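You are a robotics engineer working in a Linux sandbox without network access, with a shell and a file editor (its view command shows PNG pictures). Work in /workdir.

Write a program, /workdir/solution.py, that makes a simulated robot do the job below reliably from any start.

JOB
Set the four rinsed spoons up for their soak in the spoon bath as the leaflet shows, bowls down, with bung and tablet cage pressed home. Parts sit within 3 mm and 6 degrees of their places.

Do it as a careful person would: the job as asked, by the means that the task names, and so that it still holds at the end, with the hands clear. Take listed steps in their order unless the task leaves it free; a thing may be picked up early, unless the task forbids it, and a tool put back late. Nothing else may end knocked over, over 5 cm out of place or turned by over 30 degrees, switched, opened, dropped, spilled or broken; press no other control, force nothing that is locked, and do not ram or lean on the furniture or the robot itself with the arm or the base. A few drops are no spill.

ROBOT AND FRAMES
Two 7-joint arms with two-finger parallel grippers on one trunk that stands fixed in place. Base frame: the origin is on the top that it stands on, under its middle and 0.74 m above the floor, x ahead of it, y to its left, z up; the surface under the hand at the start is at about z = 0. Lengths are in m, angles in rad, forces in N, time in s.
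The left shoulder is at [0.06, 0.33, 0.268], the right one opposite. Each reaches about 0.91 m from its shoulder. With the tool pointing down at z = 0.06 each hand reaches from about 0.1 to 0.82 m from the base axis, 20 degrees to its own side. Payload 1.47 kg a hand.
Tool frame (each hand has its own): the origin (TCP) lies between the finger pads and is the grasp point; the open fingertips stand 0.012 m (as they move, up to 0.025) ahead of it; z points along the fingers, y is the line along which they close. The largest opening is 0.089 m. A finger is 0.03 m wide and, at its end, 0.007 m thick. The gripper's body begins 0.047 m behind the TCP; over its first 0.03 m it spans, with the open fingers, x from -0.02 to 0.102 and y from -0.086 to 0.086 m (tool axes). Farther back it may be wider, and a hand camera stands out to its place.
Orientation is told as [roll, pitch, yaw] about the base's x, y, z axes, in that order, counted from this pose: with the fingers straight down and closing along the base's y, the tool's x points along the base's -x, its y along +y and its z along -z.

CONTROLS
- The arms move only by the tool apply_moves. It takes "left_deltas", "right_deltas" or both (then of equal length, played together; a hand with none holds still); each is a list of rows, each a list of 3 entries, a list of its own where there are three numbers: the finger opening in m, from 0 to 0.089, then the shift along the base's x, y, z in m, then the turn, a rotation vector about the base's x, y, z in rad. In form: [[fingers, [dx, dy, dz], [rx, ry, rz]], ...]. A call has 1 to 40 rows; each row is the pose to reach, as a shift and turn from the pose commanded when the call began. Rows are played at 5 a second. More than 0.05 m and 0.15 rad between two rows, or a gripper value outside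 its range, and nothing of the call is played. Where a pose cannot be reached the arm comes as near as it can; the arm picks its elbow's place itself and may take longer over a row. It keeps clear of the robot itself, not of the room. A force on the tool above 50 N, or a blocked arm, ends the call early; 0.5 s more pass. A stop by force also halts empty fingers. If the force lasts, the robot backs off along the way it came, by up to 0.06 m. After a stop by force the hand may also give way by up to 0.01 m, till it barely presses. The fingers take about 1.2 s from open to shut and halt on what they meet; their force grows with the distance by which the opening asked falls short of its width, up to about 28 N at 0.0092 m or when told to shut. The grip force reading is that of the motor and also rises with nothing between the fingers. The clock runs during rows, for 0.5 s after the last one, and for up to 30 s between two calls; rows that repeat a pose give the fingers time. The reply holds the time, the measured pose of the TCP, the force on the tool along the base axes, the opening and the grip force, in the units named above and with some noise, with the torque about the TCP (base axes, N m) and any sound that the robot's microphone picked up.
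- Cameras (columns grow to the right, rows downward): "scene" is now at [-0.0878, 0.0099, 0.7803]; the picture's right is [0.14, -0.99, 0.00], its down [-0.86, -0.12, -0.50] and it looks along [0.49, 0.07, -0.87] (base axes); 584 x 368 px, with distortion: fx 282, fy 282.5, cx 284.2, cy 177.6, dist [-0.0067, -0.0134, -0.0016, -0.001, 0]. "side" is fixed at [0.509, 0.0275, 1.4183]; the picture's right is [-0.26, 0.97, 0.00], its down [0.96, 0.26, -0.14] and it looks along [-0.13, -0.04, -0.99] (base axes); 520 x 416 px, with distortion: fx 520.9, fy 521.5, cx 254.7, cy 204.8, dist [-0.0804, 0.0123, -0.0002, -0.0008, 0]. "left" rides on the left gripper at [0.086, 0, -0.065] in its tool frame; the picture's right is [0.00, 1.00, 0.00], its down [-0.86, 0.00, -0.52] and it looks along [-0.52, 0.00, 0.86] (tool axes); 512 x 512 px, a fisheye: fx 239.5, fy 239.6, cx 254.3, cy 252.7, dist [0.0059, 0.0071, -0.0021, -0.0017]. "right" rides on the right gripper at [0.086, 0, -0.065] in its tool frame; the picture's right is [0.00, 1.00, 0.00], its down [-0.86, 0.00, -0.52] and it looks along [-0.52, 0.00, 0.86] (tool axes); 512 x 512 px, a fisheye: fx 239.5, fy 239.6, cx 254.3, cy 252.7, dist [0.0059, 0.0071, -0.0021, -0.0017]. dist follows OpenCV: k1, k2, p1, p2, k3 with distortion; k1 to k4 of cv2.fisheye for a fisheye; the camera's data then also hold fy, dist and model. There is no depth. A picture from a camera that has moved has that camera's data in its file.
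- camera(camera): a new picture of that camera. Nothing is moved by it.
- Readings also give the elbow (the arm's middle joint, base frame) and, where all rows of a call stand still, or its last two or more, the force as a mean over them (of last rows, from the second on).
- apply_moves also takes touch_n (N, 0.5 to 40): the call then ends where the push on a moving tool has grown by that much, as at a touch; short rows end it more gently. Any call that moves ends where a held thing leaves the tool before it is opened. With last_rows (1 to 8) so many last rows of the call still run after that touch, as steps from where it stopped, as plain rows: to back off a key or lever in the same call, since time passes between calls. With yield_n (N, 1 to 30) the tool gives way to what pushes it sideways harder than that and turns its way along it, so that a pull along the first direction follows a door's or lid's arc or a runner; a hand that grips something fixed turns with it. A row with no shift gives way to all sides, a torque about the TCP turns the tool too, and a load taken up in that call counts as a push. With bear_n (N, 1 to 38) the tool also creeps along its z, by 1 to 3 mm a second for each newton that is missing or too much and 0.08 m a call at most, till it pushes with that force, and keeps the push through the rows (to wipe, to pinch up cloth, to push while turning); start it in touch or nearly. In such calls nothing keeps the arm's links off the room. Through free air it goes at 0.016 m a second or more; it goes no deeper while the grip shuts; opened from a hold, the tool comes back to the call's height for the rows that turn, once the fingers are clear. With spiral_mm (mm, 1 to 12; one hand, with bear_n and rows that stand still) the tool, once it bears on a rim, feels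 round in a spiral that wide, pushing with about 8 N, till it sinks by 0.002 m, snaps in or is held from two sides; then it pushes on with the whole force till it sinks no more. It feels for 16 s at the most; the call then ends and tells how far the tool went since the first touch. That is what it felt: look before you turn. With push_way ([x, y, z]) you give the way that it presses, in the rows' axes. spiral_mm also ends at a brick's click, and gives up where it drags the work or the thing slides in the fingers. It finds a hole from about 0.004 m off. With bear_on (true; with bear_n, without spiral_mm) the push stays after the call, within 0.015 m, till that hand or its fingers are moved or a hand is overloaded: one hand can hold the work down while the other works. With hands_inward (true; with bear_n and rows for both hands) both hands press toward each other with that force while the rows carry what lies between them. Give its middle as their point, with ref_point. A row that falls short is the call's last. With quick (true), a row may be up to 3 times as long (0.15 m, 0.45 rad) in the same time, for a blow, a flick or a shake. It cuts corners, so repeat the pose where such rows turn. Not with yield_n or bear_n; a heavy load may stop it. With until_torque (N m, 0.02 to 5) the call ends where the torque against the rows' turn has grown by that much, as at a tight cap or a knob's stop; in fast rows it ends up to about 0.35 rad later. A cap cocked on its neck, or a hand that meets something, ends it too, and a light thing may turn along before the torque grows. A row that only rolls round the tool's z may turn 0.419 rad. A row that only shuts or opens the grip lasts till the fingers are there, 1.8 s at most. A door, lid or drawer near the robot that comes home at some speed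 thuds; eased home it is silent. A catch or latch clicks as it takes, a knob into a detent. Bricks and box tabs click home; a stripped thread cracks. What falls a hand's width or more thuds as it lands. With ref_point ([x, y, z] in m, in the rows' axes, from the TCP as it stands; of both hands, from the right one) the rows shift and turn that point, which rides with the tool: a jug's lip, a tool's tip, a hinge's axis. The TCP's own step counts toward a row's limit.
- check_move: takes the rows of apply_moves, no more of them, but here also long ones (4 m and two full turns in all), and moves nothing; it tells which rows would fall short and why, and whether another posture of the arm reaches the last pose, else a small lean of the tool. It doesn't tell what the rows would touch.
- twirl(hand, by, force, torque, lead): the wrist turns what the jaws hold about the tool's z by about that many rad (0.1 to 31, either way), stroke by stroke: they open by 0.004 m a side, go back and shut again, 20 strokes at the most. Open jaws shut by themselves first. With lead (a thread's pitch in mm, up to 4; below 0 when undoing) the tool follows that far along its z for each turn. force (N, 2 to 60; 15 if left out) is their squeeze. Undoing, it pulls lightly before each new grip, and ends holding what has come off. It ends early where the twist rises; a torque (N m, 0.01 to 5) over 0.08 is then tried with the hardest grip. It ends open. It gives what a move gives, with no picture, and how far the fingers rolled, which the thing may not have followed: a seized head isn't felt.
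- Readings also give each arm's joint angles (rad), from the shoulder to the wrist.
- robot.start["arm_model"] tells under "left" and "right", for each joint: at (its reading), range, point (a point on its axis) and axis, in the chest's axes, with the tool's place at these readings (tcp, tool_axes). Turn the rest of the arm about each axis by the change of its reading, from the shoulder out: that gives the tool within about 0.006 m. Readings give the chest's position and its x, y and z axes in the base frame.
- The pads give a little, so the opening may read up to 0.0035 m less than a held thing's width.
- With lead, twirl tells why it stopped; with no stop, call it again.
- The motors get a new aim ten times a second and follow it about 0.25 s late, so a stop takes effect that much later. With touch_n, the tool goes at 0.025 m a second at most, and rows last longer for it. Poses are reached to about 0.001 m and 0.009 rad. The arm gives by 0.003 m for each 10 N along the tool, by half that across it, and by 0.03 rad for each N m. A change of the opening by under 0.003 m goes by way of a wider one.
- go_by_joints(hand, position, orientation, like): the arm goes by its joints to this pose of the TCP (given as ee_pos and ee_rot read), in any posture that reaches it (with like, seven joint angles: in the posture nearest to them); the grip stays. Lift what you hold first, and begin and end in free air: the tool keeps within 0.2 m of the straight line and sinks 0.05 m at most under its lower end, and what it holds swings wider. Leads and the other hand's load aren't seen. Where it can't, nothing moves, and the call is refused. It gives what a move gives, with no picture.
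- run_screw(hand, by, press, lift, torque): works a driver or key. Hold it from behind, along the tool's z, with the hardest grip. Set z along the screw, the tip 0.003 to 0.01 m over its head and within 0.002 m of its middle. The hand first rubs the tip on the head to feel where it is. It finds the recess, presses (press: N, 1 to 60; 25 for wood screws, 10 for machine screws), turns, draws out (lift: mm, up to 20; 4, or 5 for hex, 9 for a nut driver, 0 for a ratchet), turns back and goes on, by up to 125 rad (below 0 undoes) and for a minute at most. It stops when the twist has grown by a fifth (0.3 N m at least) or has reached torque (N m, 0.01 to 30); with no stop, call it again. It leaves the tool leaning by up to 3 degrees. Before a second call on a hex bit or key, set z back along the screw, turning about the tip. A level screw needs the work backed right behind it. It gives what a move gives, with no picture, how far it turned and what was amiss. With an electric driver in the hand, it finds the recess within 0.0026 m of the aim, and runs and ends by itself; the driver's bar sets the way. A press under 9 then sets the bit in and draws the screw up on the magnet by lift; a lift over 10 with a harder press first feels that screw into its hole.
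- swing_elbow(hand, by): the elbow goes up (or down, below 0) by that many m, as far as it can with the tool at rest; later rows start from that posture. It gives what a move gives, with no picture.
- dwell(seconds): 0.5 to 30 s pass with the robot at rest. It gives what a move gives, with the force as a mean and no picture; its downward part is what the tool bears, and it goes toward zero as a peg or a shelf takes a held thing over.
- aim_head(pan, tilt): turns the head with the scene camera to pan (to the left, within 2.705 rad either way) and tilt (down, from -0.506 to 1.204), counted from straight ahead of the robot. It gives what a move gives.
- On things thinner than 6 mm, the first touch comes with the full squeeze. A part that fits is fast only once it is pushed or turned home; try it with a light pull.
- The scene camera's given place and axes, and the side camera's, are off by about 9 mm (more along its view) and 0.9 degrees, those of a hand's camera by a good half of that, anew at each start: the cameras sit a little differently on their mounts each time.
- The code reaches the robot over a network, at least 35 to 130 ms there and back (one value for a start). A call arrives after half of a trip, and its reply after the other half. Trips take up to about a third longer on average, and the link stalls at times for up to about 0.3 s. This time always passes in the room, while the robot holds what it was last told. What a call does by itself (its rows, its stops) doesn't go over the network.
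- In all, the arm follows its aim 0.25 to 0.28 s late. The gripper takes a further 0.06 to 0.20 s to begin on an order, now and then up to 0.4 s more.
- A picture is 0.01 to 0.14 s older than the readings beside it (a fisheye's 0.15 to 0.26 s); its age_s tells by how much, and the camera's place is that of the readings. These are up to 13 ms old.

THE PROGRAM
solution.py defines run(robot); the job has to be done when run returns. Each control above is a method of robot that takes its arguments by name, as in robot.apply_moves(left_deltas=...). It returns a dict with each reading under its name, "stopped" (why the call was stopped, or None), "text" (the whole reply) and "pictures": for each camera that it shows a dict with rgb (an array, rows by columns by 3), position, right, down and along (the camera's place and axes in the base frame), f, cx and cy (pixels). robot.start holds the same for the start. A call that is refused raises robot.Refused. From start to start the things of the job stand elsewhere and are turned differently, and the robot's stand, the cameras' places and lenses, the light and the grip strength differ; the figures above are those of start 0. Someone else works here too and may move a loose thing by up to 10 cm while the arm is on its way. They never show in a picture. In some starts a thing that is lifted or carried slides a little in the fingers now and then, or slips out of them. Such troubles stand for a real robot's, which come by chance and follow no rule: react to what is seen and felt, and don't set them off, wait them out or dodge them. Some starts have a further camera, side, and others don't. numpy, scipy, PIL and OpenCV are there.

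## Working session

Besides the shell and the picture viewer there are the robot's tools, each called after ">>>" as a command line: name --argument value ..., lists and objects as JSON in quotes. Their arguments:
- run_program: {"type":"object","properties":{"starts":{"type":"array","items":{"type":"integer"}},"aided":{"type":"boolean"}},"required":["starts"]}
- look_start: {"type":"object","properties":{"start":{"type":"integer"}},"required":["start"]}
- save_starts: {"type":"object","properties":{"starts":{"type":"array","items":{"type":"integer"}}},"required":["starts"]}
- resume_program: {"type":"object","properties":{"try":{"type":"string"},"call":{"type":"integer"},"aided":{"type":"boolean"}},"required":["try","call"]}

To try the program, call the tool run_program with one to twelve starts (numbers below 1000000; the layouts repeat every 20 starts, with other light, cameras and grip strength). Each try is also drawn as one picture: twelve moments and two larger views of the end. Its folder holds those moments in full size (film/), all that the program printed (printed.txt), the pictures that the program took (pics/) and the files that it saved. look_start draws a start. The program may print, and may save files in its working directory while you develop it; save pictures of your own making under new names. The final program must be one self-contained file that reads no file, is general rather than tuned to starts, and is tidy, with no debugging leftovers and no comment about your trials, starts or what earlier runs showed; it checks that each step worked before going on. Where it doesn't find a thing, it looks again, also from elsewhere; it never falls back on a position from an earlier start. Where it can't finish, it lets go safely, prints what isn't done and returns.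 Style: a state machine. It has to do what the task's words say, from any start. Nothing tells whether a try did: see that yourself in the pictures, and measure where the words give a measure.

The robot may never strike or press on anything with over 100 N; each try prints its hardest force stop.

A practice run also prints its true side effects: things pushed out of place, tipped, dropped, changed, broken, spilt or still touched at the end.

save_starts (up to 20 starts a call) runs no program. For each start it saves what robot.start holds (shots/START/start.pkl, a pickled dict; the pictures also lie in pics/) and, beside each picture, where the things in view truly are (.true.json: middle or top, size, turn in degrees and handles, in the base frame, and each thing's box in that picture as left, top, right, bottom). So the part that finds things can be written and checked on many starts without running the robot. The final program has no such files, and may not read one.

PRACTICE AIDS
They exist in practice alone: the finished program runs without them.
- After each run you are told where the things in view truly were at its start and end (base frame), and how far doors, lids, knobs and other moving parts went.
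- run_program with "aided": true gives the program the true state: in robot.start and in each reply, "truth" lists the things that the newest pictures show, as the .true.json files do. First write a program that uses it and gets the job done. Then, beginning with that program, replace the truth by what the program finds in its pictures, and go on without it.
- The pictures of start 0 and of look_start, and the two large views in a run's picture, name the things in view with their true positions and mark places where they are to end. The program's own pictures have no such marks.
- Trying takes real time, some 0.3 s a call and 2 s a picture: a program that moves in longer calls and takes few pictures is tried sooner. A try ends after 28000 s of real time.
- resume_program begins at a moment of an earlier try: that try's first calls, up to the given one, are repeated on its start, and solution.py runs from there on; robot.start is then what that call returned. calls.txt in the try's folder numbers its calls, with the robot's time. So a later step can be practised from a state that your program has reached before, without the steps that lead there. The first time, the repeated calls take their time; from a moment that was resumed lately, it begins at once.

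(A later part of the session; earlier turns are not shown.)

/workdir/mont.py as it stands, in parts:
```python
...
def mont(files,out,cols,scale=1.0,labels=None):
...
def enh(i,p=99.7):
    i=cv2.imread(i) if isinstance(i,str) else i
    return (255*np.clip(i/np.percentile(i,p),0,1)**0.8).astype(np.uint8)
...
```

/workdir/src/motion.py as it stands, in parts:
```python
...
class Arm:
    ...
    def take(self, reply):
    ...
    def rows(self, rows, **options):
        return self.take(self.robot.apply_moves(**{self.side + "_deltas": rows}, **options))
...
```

```bash
cd /workdir && cut -c1-230 runs/007_start0/printed.txt | head -90
```

```text
== drain bung [0.515, -0.161, 0.008] 136.0 bath [0.282, 0.022, 0.026] -107.0
down t 20.2 [ 516.1 -161.8   32.5] w 39.6 F [-0.6  0.9  0. ] T [-0.02  0.02 -0.02] stop  []
grip t 27.9 [ 514.1 -160.6   33.7] w 15.7 F [-0.1 -0.3  0.4] T [0.02 0.   0.01] stop  []
lift t 30.8 [ 514.2 -161.9  118.9] w 15.7 F [-0.5  0.   0.6] T [-0.02  0.01  0.  ] stop  []
swing t 35.2 [276.9 -28.5 149.9] w 15.7 F [ 0.   0.3 -0.5] T [ 0.02 -0.03 -0.02] stop  []
above t 42.6 [276.3 -29.2  57.6] w 15.7 F [ 0.1 -0.1 -0.4] T [0.04 0.03 0.01] stop  []
touch t 45.5 [275.8 -28.5  40.7] w 15.7 F [0.4 0.4 1.6] T [-0.14  0.02  0.04] stop stopped in row 11 (right hand): the force on the tool changed by as mu []
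   left [-0.1  0.2  2. ]
bear8 t 47.7 [275.7 -28.4  40.6] w 15.7 F [-4.2 -2.3  8. ] T [-0.14  0.09  0.03] stop  []
bear15 t 49.9 [275.7 -28.3  40.6] w 15.7 F [-6.  -5.  14.9] T [-0.15  0.16  0.  ] stop  []
bear25 t 52.1 [275.8 -28.2  40.5] w 15.7 F [-8.1 -8.3 24.4] T [-0.25  0.16  0.06] stop  []
bear35 t 54.3 [276.6 -28.4  38.3] w 15.7 F [ -9.1 -12.   33.4] T [-0.27  0.19  0.04] stop  []
open t 58.0 [276.5 -28.6  35.2] w 28.4 F [-7.1 -9.  26.7] T [-0.41  0.17  0.  ] stop  []
   now [([0.276, -0.029, 0.015], 136.0, 0, [0.007, 0.024])] want [ 0.2759 -0.0287  0.0387] -107.0
== sterilising tablet [0.466, -0.031, 0.007] -120.0 bath [0.282, 0.021, 0.026] -107.0
down t 76.1 [465.1 -31.8  27.9] w 45.6 F [ 0.2 -0.5  0.1] T [-0.01 -0.02  0.02] stop  []
grip t 82.5 [466.1 -30.9  29. ] w 22.6 F [0.2 0.  0.2] T [-0.06 -0.01  0.01] stop  []
lift t 85.6 [465.8 -31.7 119.9] w 22.6 F [-0.3  0.  -0.1] T [0.01 0.01 0.02] stop  []
swing t 89.2 [280.9  72.2 150.4] w 22.6 F [-0.1  0.2 -1. ] T [-0.01  0.03 -0.03] stop  []
above t 95.9 [280.7  71.5  52.4] w 22.6 F [-0.1  0.1 -0.2] T [ 0.04 -0.01 -0.02] stop  []
touch t 98.8 [281.2  71.9  35.3] w 22.6 F [ 0.3 -0.3  0.7] T [-0.05  0.    0.02] stop stopped in row 11 (right hand): the force on the tool changed by as mu []
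   left [0.4 0.  2.7]
open t 101.5 [281.6  70.7  35.3] w 31.6 F [ 0.  -0.   0.3] T [ 0.01  0.   -0.03] stop  []
   now [([0.281, 0.071, 0.013], -120.0, 0, [0.006, 0.019])] want [0.2808 0.0719 0.0326] -107.0
== tablet cage [0.591, 0.338, 0.009] 83.0 bath [0.282, 0.021, 0.026] -107.0
down t 123.7 [591.7 339.1  28.3] w 58.2 F [-0.2  0.3 -0.8] T [-0.01  0.02 -0.01] stop  []
grip t 131.3 [591.6 337.8  28.1] w 36.5 F [0.  0.1 0.1] T [-0.03  0.01  0.02] stop  []
lift t 134.4 [590.5 336.7 120.3] w 36.5 F [ 0.4 -0.5 -0.4] T [ 0.01 -0.04  0.01] stop  []
swing t 139.0 [281.7  72.1 149.6] w 36.5 F [-1.8 -0.1 -0.2] T [0.01 0.03 0.01] stop  []
above t 146.5 [280.2  72.   53.6] w 36.5 F [-0.   0.1 -0.1] T [0.   0.04 0.02] stop  []
touch t 149.7 [281.   72.   34.1] w 36.5 F [0.1 0.3 0.1] T [-0.02  0.    0.04] stop stopped in row 13 (left hand): the force on the tool changed by as muc []
   left [0.2 0.1 1.7]
bear8 t 151.9 [281.   72.   34.1] w 36.5 F [-2.   0.1  7.8] T [0.1  0.03 0.03] stop  []
bear15 t 154.1 [281.  72.  34.] w 36.5 F [-4.   2.6 15. ] T [0.1  0.11 0.02] stop  []
bear25 t 156.3 [281.4  71.9  31.2] w 36.0 F [-4.7  6.4 23.8] T [0.19 0.17 0.05] stop  []
bear35 t 158.5 [281.9  71.9  30.3] w 36.0 F [-7.1 10.  34.3] T [ 0.17  0.21 -0.01] stop  []
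open t 162.0 [281.5  70.8  27.7] w 49.4 F [-4.2  2.7 21.9] T [0.17 0.24 0.08] stop  []
   now [([0.28, 0.072, 0.015], 80.0, 0, [0.006, 0.023])] want [0.2808 0.0719 0.0324] -107.0
== blue comb [0.334, 0.18, 0.021] 0.0 bath [0.281, 0.022, 0.026] -107.0
down t 178.4 [334.1 180.   39.5] w 28.2 F [-0.3  0.8 -0.3] T [-0.01  0.04  0.01] stop  []
grip t 183.1 [334.2 180.   40.2] w 4.8 F [-0.  -0.  -0.3] T [ 0.01 -0.01 -0.01] stop  []
lift t 186.0 [332.4 180.4 121.7] w 4.8 F [ 0.4 -0.1 -0.3] T [ 0.01  0.01 -0.01] stop  []
swing t 190.8 [312.9  11.9 150.4] w 4.8 F [-0.8 -0.1 -0.1] T [ 0.02  0.02 -0.01] stop  []
above t 196.1 [312.3  12.4  90.9] w 4.8 F [ 0.1 -0.1 -0.6] T [-0.01  0.02 -0.02] stop  []
touch t 202.2 [313.3  11.4  42.5] w 5.4 F [0.4 0.2 0.5] T [ 0.05  0.   -0.01] stop stopped in row 27 (left hand): the force on the tool changed by as muc []
   left [ 0.7 -1.   1.7]
open t 205.1 [312.9  12.6  43.3] w 14.0 F [-0.1 -0.1  0. ] T [ 0.01  0.01 -0.01] stop  []
   now [([0.313, 0.011, 0.023], 73.0, 0, [0.006, 0.04])] want [0.3126 0.0124 0.0408] -107.0
== white comb [0.334, 0.225, 0.021] 0.0 bath [0.281, 0.022, 0.026] -107.0
down t 222.8 [334.  224.4  41.4] w 27.9 F [-0.2  1.1 -0.2] T [ 0.   -0.02  0.02] stop  []
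grip t 228.4 [333.5 225.2  40.8] w 4.7 F [0.2 0.2 0.1] T [-0.01  0.    0.01] stop  []
lift t 231.5 [334.5 226.1 119. ] w 4.7 F [-0.1 -0.9 -0.2] T [-0.01  0.02  0.01] stop  []
swing t 236.6 [217.2  41.1 150.4] w 4.7 F [ 0.  -0.4  0.3] T [ 0.02 -0.02  0.  ] stop  []
above t 241.9 [216.5  41.5  90.9] w 4.7 F [ 0.2 -0.2 -0.3] T [ 0.   -0.02  0.02] stop  []
touch t 247.8 [216.3  41.2  42.6] w 5.1 F [ 0.6 -0.7  1. ] T [-0.06 -0.02  0.01] stop stopped in row 27 (left hand): the force on the tool changed by as muc []
   left [-0.6 -0.4  1.8]
open t 250.8 [216.3  41.2  42.6] w 13.7 F [ 0.  -0.4  0. ] T [ 0.    0.01 -0.01] stop  []
   now [([0.216, 0.041, 0.023], 73.0, 0, [0.006, 0.04])] want [0.2169 0.0416 0.0408] -107.0
== white dosing spoon [0.334, -0.207, 0.034] 0.0 bath [0.28, 0.022, 0.026] -107.0
down t 274.4 [ 346.7 -207.    45.9] w 27.4 F [-0.6  0.6  0. ] T [-0.03 -0.01  0.  ] stop  []
grip t 279.2 [ 346.2 -207.2   45.9] w 9.0 F [-0.2  0.   0.1] T [-0.01 -0.02  0.  ] stop  []
lift t 281.9 [ 344.7 -207.7  120.8] w 9.0 F [ 1.  -0.2  0. ] T [ 0.04 -0.03  0.  ] stop  []
swing t 286.6 [312.7  85.1 150.2] w 9.0 F [-0.1  0.5  0. ] T [-0.01 -0.04 -0.02] stop  []
above t 293.8 [312.2  85.5  81.8] w 9.0 F [-0.   0.1 -0.1] T [ 0.    0.   -0.03] stop  []
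touch t 298.4 [311.3  86.6  47.8] w 9.0 F [-0.2 -0.9  0.6] T [-0.01 -0.03 -0.01] stop stopped in row 20 (right hand): the force on the tool changed by as mu []
   left [-0.8  0.7  1.8]
open t 301.1 [311.5  86.3  48.2] w 18.9 F [ 0.8 -0.   1.2] T [-0.02  0.01 -0.03] stop  []
   now [([0.3, 0.089, 0.036], -17.0, 180, [0.025, 0.047])] want [0.3121 0.0859 0.046 ] -107.0
== brown dosing spoon [0.334, -0.152, 0.034] 0.0 bath [0.28, 0.022, 0.026] -107.0
down t 318.0 [ 345.3 -152.    44.8] w 28.1 F [-0.5  0.3 -0.7] T [0.   0.01 0.02] stop  []
grip t 325.5 [ 346.  -151.3   46.6] w 9.0 F [0.  0.3 0.3] T [-0.03  0.04 -0.01] stop  []
lift t 328.2 [ 346.1 -153.6  120. ] w 9.0 F [-0.8  0.4 -0.3] T [-0.02  0.01  0.04] stop  []
swing t 332.1 [298.6  41.1 150. ] w 9.0 F [-0.4  0.1  0.4] T [0.02 0.02 0.  ] stop  []
above t 338.5 [298.   40.8  81.4] w 9.0 F [-0.1 -0.3  0. ] T [0.05 0.01 0.02] stop  []
touch t 342.9 [297.9  41.   48.7] w 9.0 F [0.2 0.6 0.6] T [ 0.03 -0.03 -0.03] stop stopped in row 19 (right hand): the force on the tool changed by as mu []
   left [-0.4  0.   2.7]
open t 345.8 [298.2  40.2  49.2] w 18.4 F [-0.2  0.3 -0.1] T [-0.02  0.   -0.03] stop  []
   now [([0.334, -0.317, 0.034], 0.0, 180, [0.023, 0.045]), ([0.287, 0.044, 0.036], -17.0, 180, [0.025, 0.047])] want [0.2983 0.041  0.046 ] -107.0
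== brown dosing spoon [0.334, -0.317, 0.034] 0.0 bath [0.28, 0.022, 0.026] -107.0
down t 362.6 [ 346.9 -316.6   46. ] w 28.1 F [-0.5  0.1  0.5] T [-0.01  0.02 -0.02] stop  []
grip t 370.1 [ 345.4 -317.6   45.9] w 9.3 F [-0.   0.1  0.1] T [0. 0. 0.] stop  []
lift t 372.8 [ 347.2 -315.9  119.7] w 9.3 F [-0.2  0.   0.7] T [ 0.   -0.01 -0.02] stop  []
swing t 377.8 [284.7  -4.  150.1] w 9.3 F [-0.5  0.2  1. ] T [ 0.02 -0.03 -0.02] stop  []
above t 385.1 [284.9  -4.1  80.6] w 9.3 F [ 0.1  0.1 -0.2] T [0.02 0.01 0.05] stop  []
touch t 389.4 [284.8  -3.9  48.1] w 9.3 F [-0.7 -0.6 -0.9] T [-0.01  0.02  0.02] stop stopped in row 18 (right hand): the force on the tool changed by as mu []
   left [0.2 0.1 2.1]
open t 392.1 [284.8  -4.   48.1] w 18.0 F [ 0.1  0.1 -0.2] T [-0.01  0.03 -0.03] stop  []
   now [([0.274, -0.001, 0.036], -17.0, 180, [0.025, 0.047]), ([0.287, 0.044, 0.036], -17.0, 180, [0.025, 0.047])] want [ 0.2846 -0.004   0.046 ] -107.0
== red dosing spoon [0.334, -0.262, 0.034] 0.0 bath [0.28, 0.022, 0.026] -107.0
down t 408.6 [ 344.7 -261.8   45.2] w 28.1 F [ 0.  -0.2  0.1] T [-0.01 -0.02  0.02] stop  []
```

View /workdir/runs/007_start0/film.png

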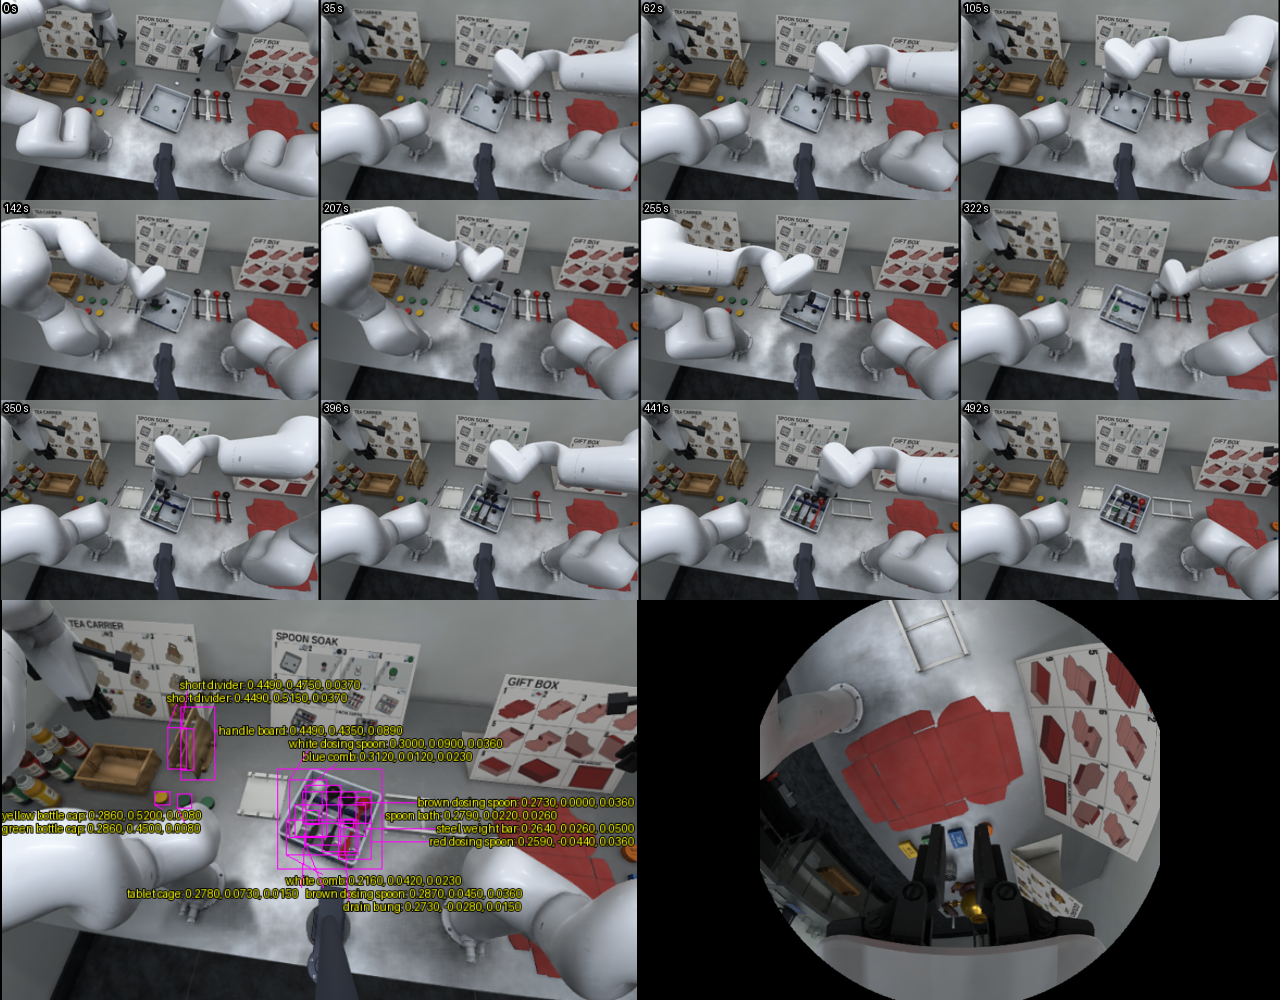

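```bash
cd /workdir && sed -n 25,48p runs/007_start0/calls.txt | cut -c1-200; grep -n "bear" runs/007_start0/calls.txt | cut -c1-200; grep -n touch runs/007_start0/calls.txt | cut -c1-150 | head
```

```text
25 28.9 s dwell
26 29.0 s camera
27 30.8 s apply_moves
28 31.8 s dwell
29 31.9 s camera
30 32.9 s apply_moves
31 35.2 s go_by_joints
32 36.3 s dwell
33 36.3 s camera
34 38.7 s apply_moves
35 39.6 s apply_moves
36 40.6 s apply_moves
37 41.6 s apply_moves
38 42.6 s dwell
39 42.7 s camera
40 45.5 s apply_moves
41 47.7 s apply_moves
42 49.9 s apply_moves
43 52.1 s apply_moves
44 54.3 s apply_moves
45 55.3 s dwell
46 55.4 s camera
47 58.0 s apply_moves
48 59.8 s apply_moves
```

```bash
cd /workdir && python -c "
from mont import *
import glob
fs=[f for f in sorted(glob.glob('runs/007_start0/pics/*.png')) if 'scene' not in f and '/000' not in f]
print(len(fs));print([f.split('/')[-1][:-4] for f in fs])
L=[f.split('/')[-1][:-4] for f in fs]
mont([enh(f) for f in fs[:10]+fs[20:30]],'pics/a.png',5,0.75,L[:10]+L[20:30])
"
```

```text
100
['010_right', '013_right', '026_right', '031_right', '034_right', '039_right', '046_right', '055_right', '060_right', '061_right', '068_right', '072_right', '084_right', '088_right', '092_right', '096_right', '103_right', '107_right', '112_right', '113_right', '122_left', '125_left', '138_left', '142_left', '146_left', '150_left', '157_left', '166_left', '170_left', '171_left', '178_left', '181_left', '190_left', '194_left', '198_left', '202_left', '208_left', '211_left', '216_left', '217_left', '224_left', '227_left', '237_left', '241_left', '245_left', '249_left', '254_left', '258_left', '262_left', '263_left', '271_right', '275_right', '283_right', '287_right', '291_right', '295_right', '301_right', '305_right', '309_right', '310_right',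 '317_right', '320_right', '332_right', '336_right', '339_right', '343_right', '349_right', '353_right', '357_right', '358_right', '365_right', '368_right', '379_right', '384_right', '387_right', '391_right', '397_right', '401_right', '405_right', '406_right', '413_right', '416_right', '427_right', '432_right', '435_right', '439_right', '444_right', '447_right', '452_right', '453_right', '461_left', '464_left', '474_left', '479_left', '482_left', '486_left', '492_left', '495_left', '499_left', '500_left']
```

View /workdir/pics/a.png

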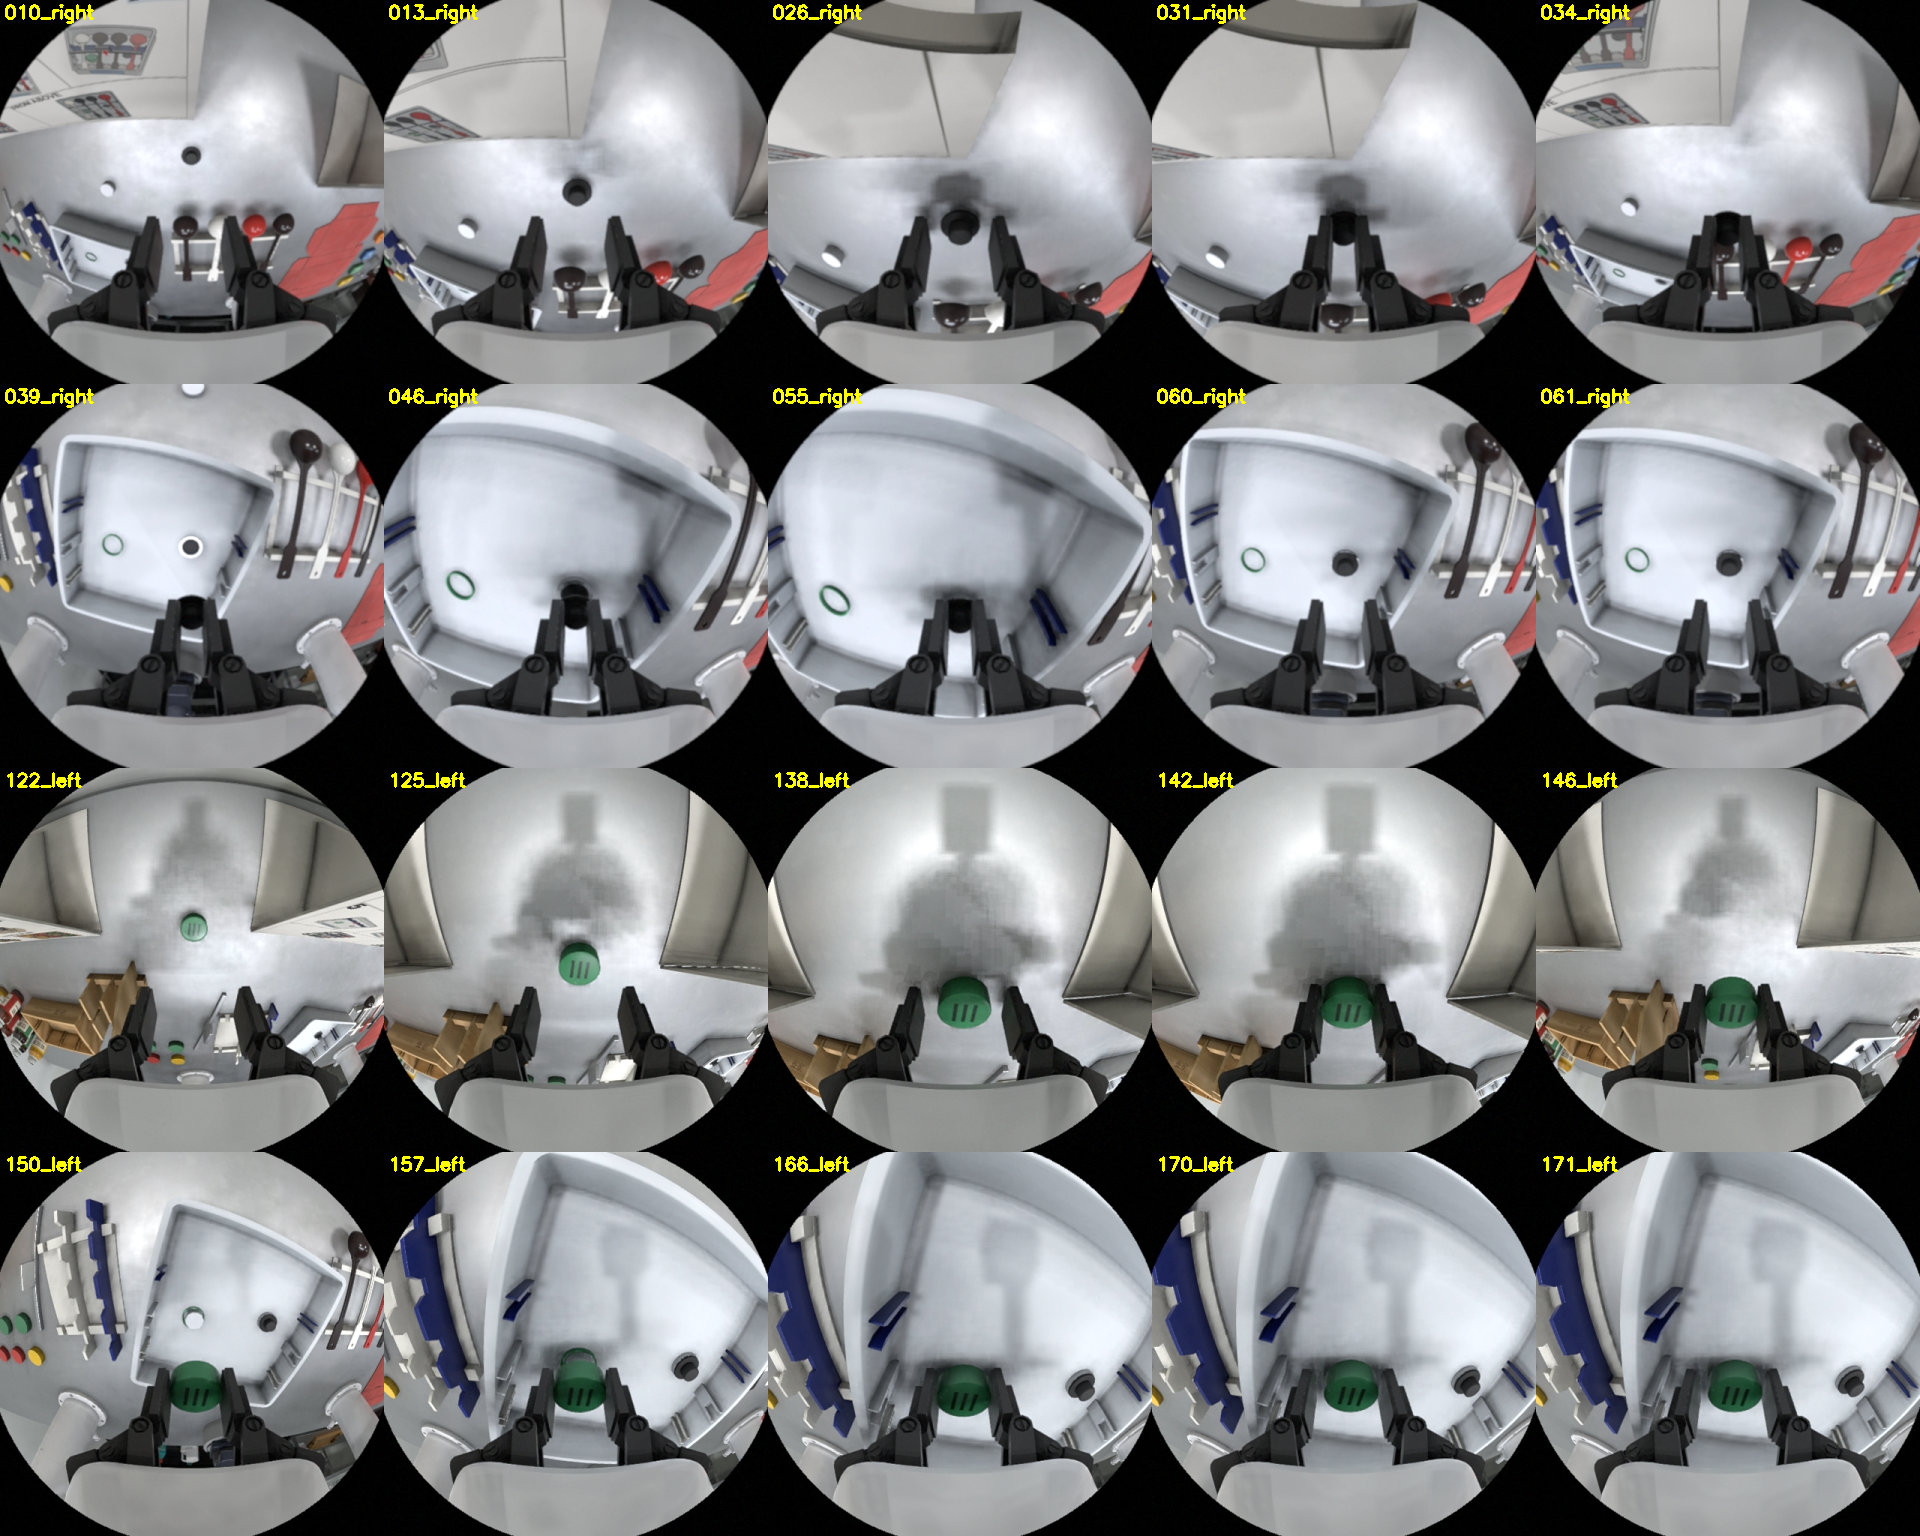

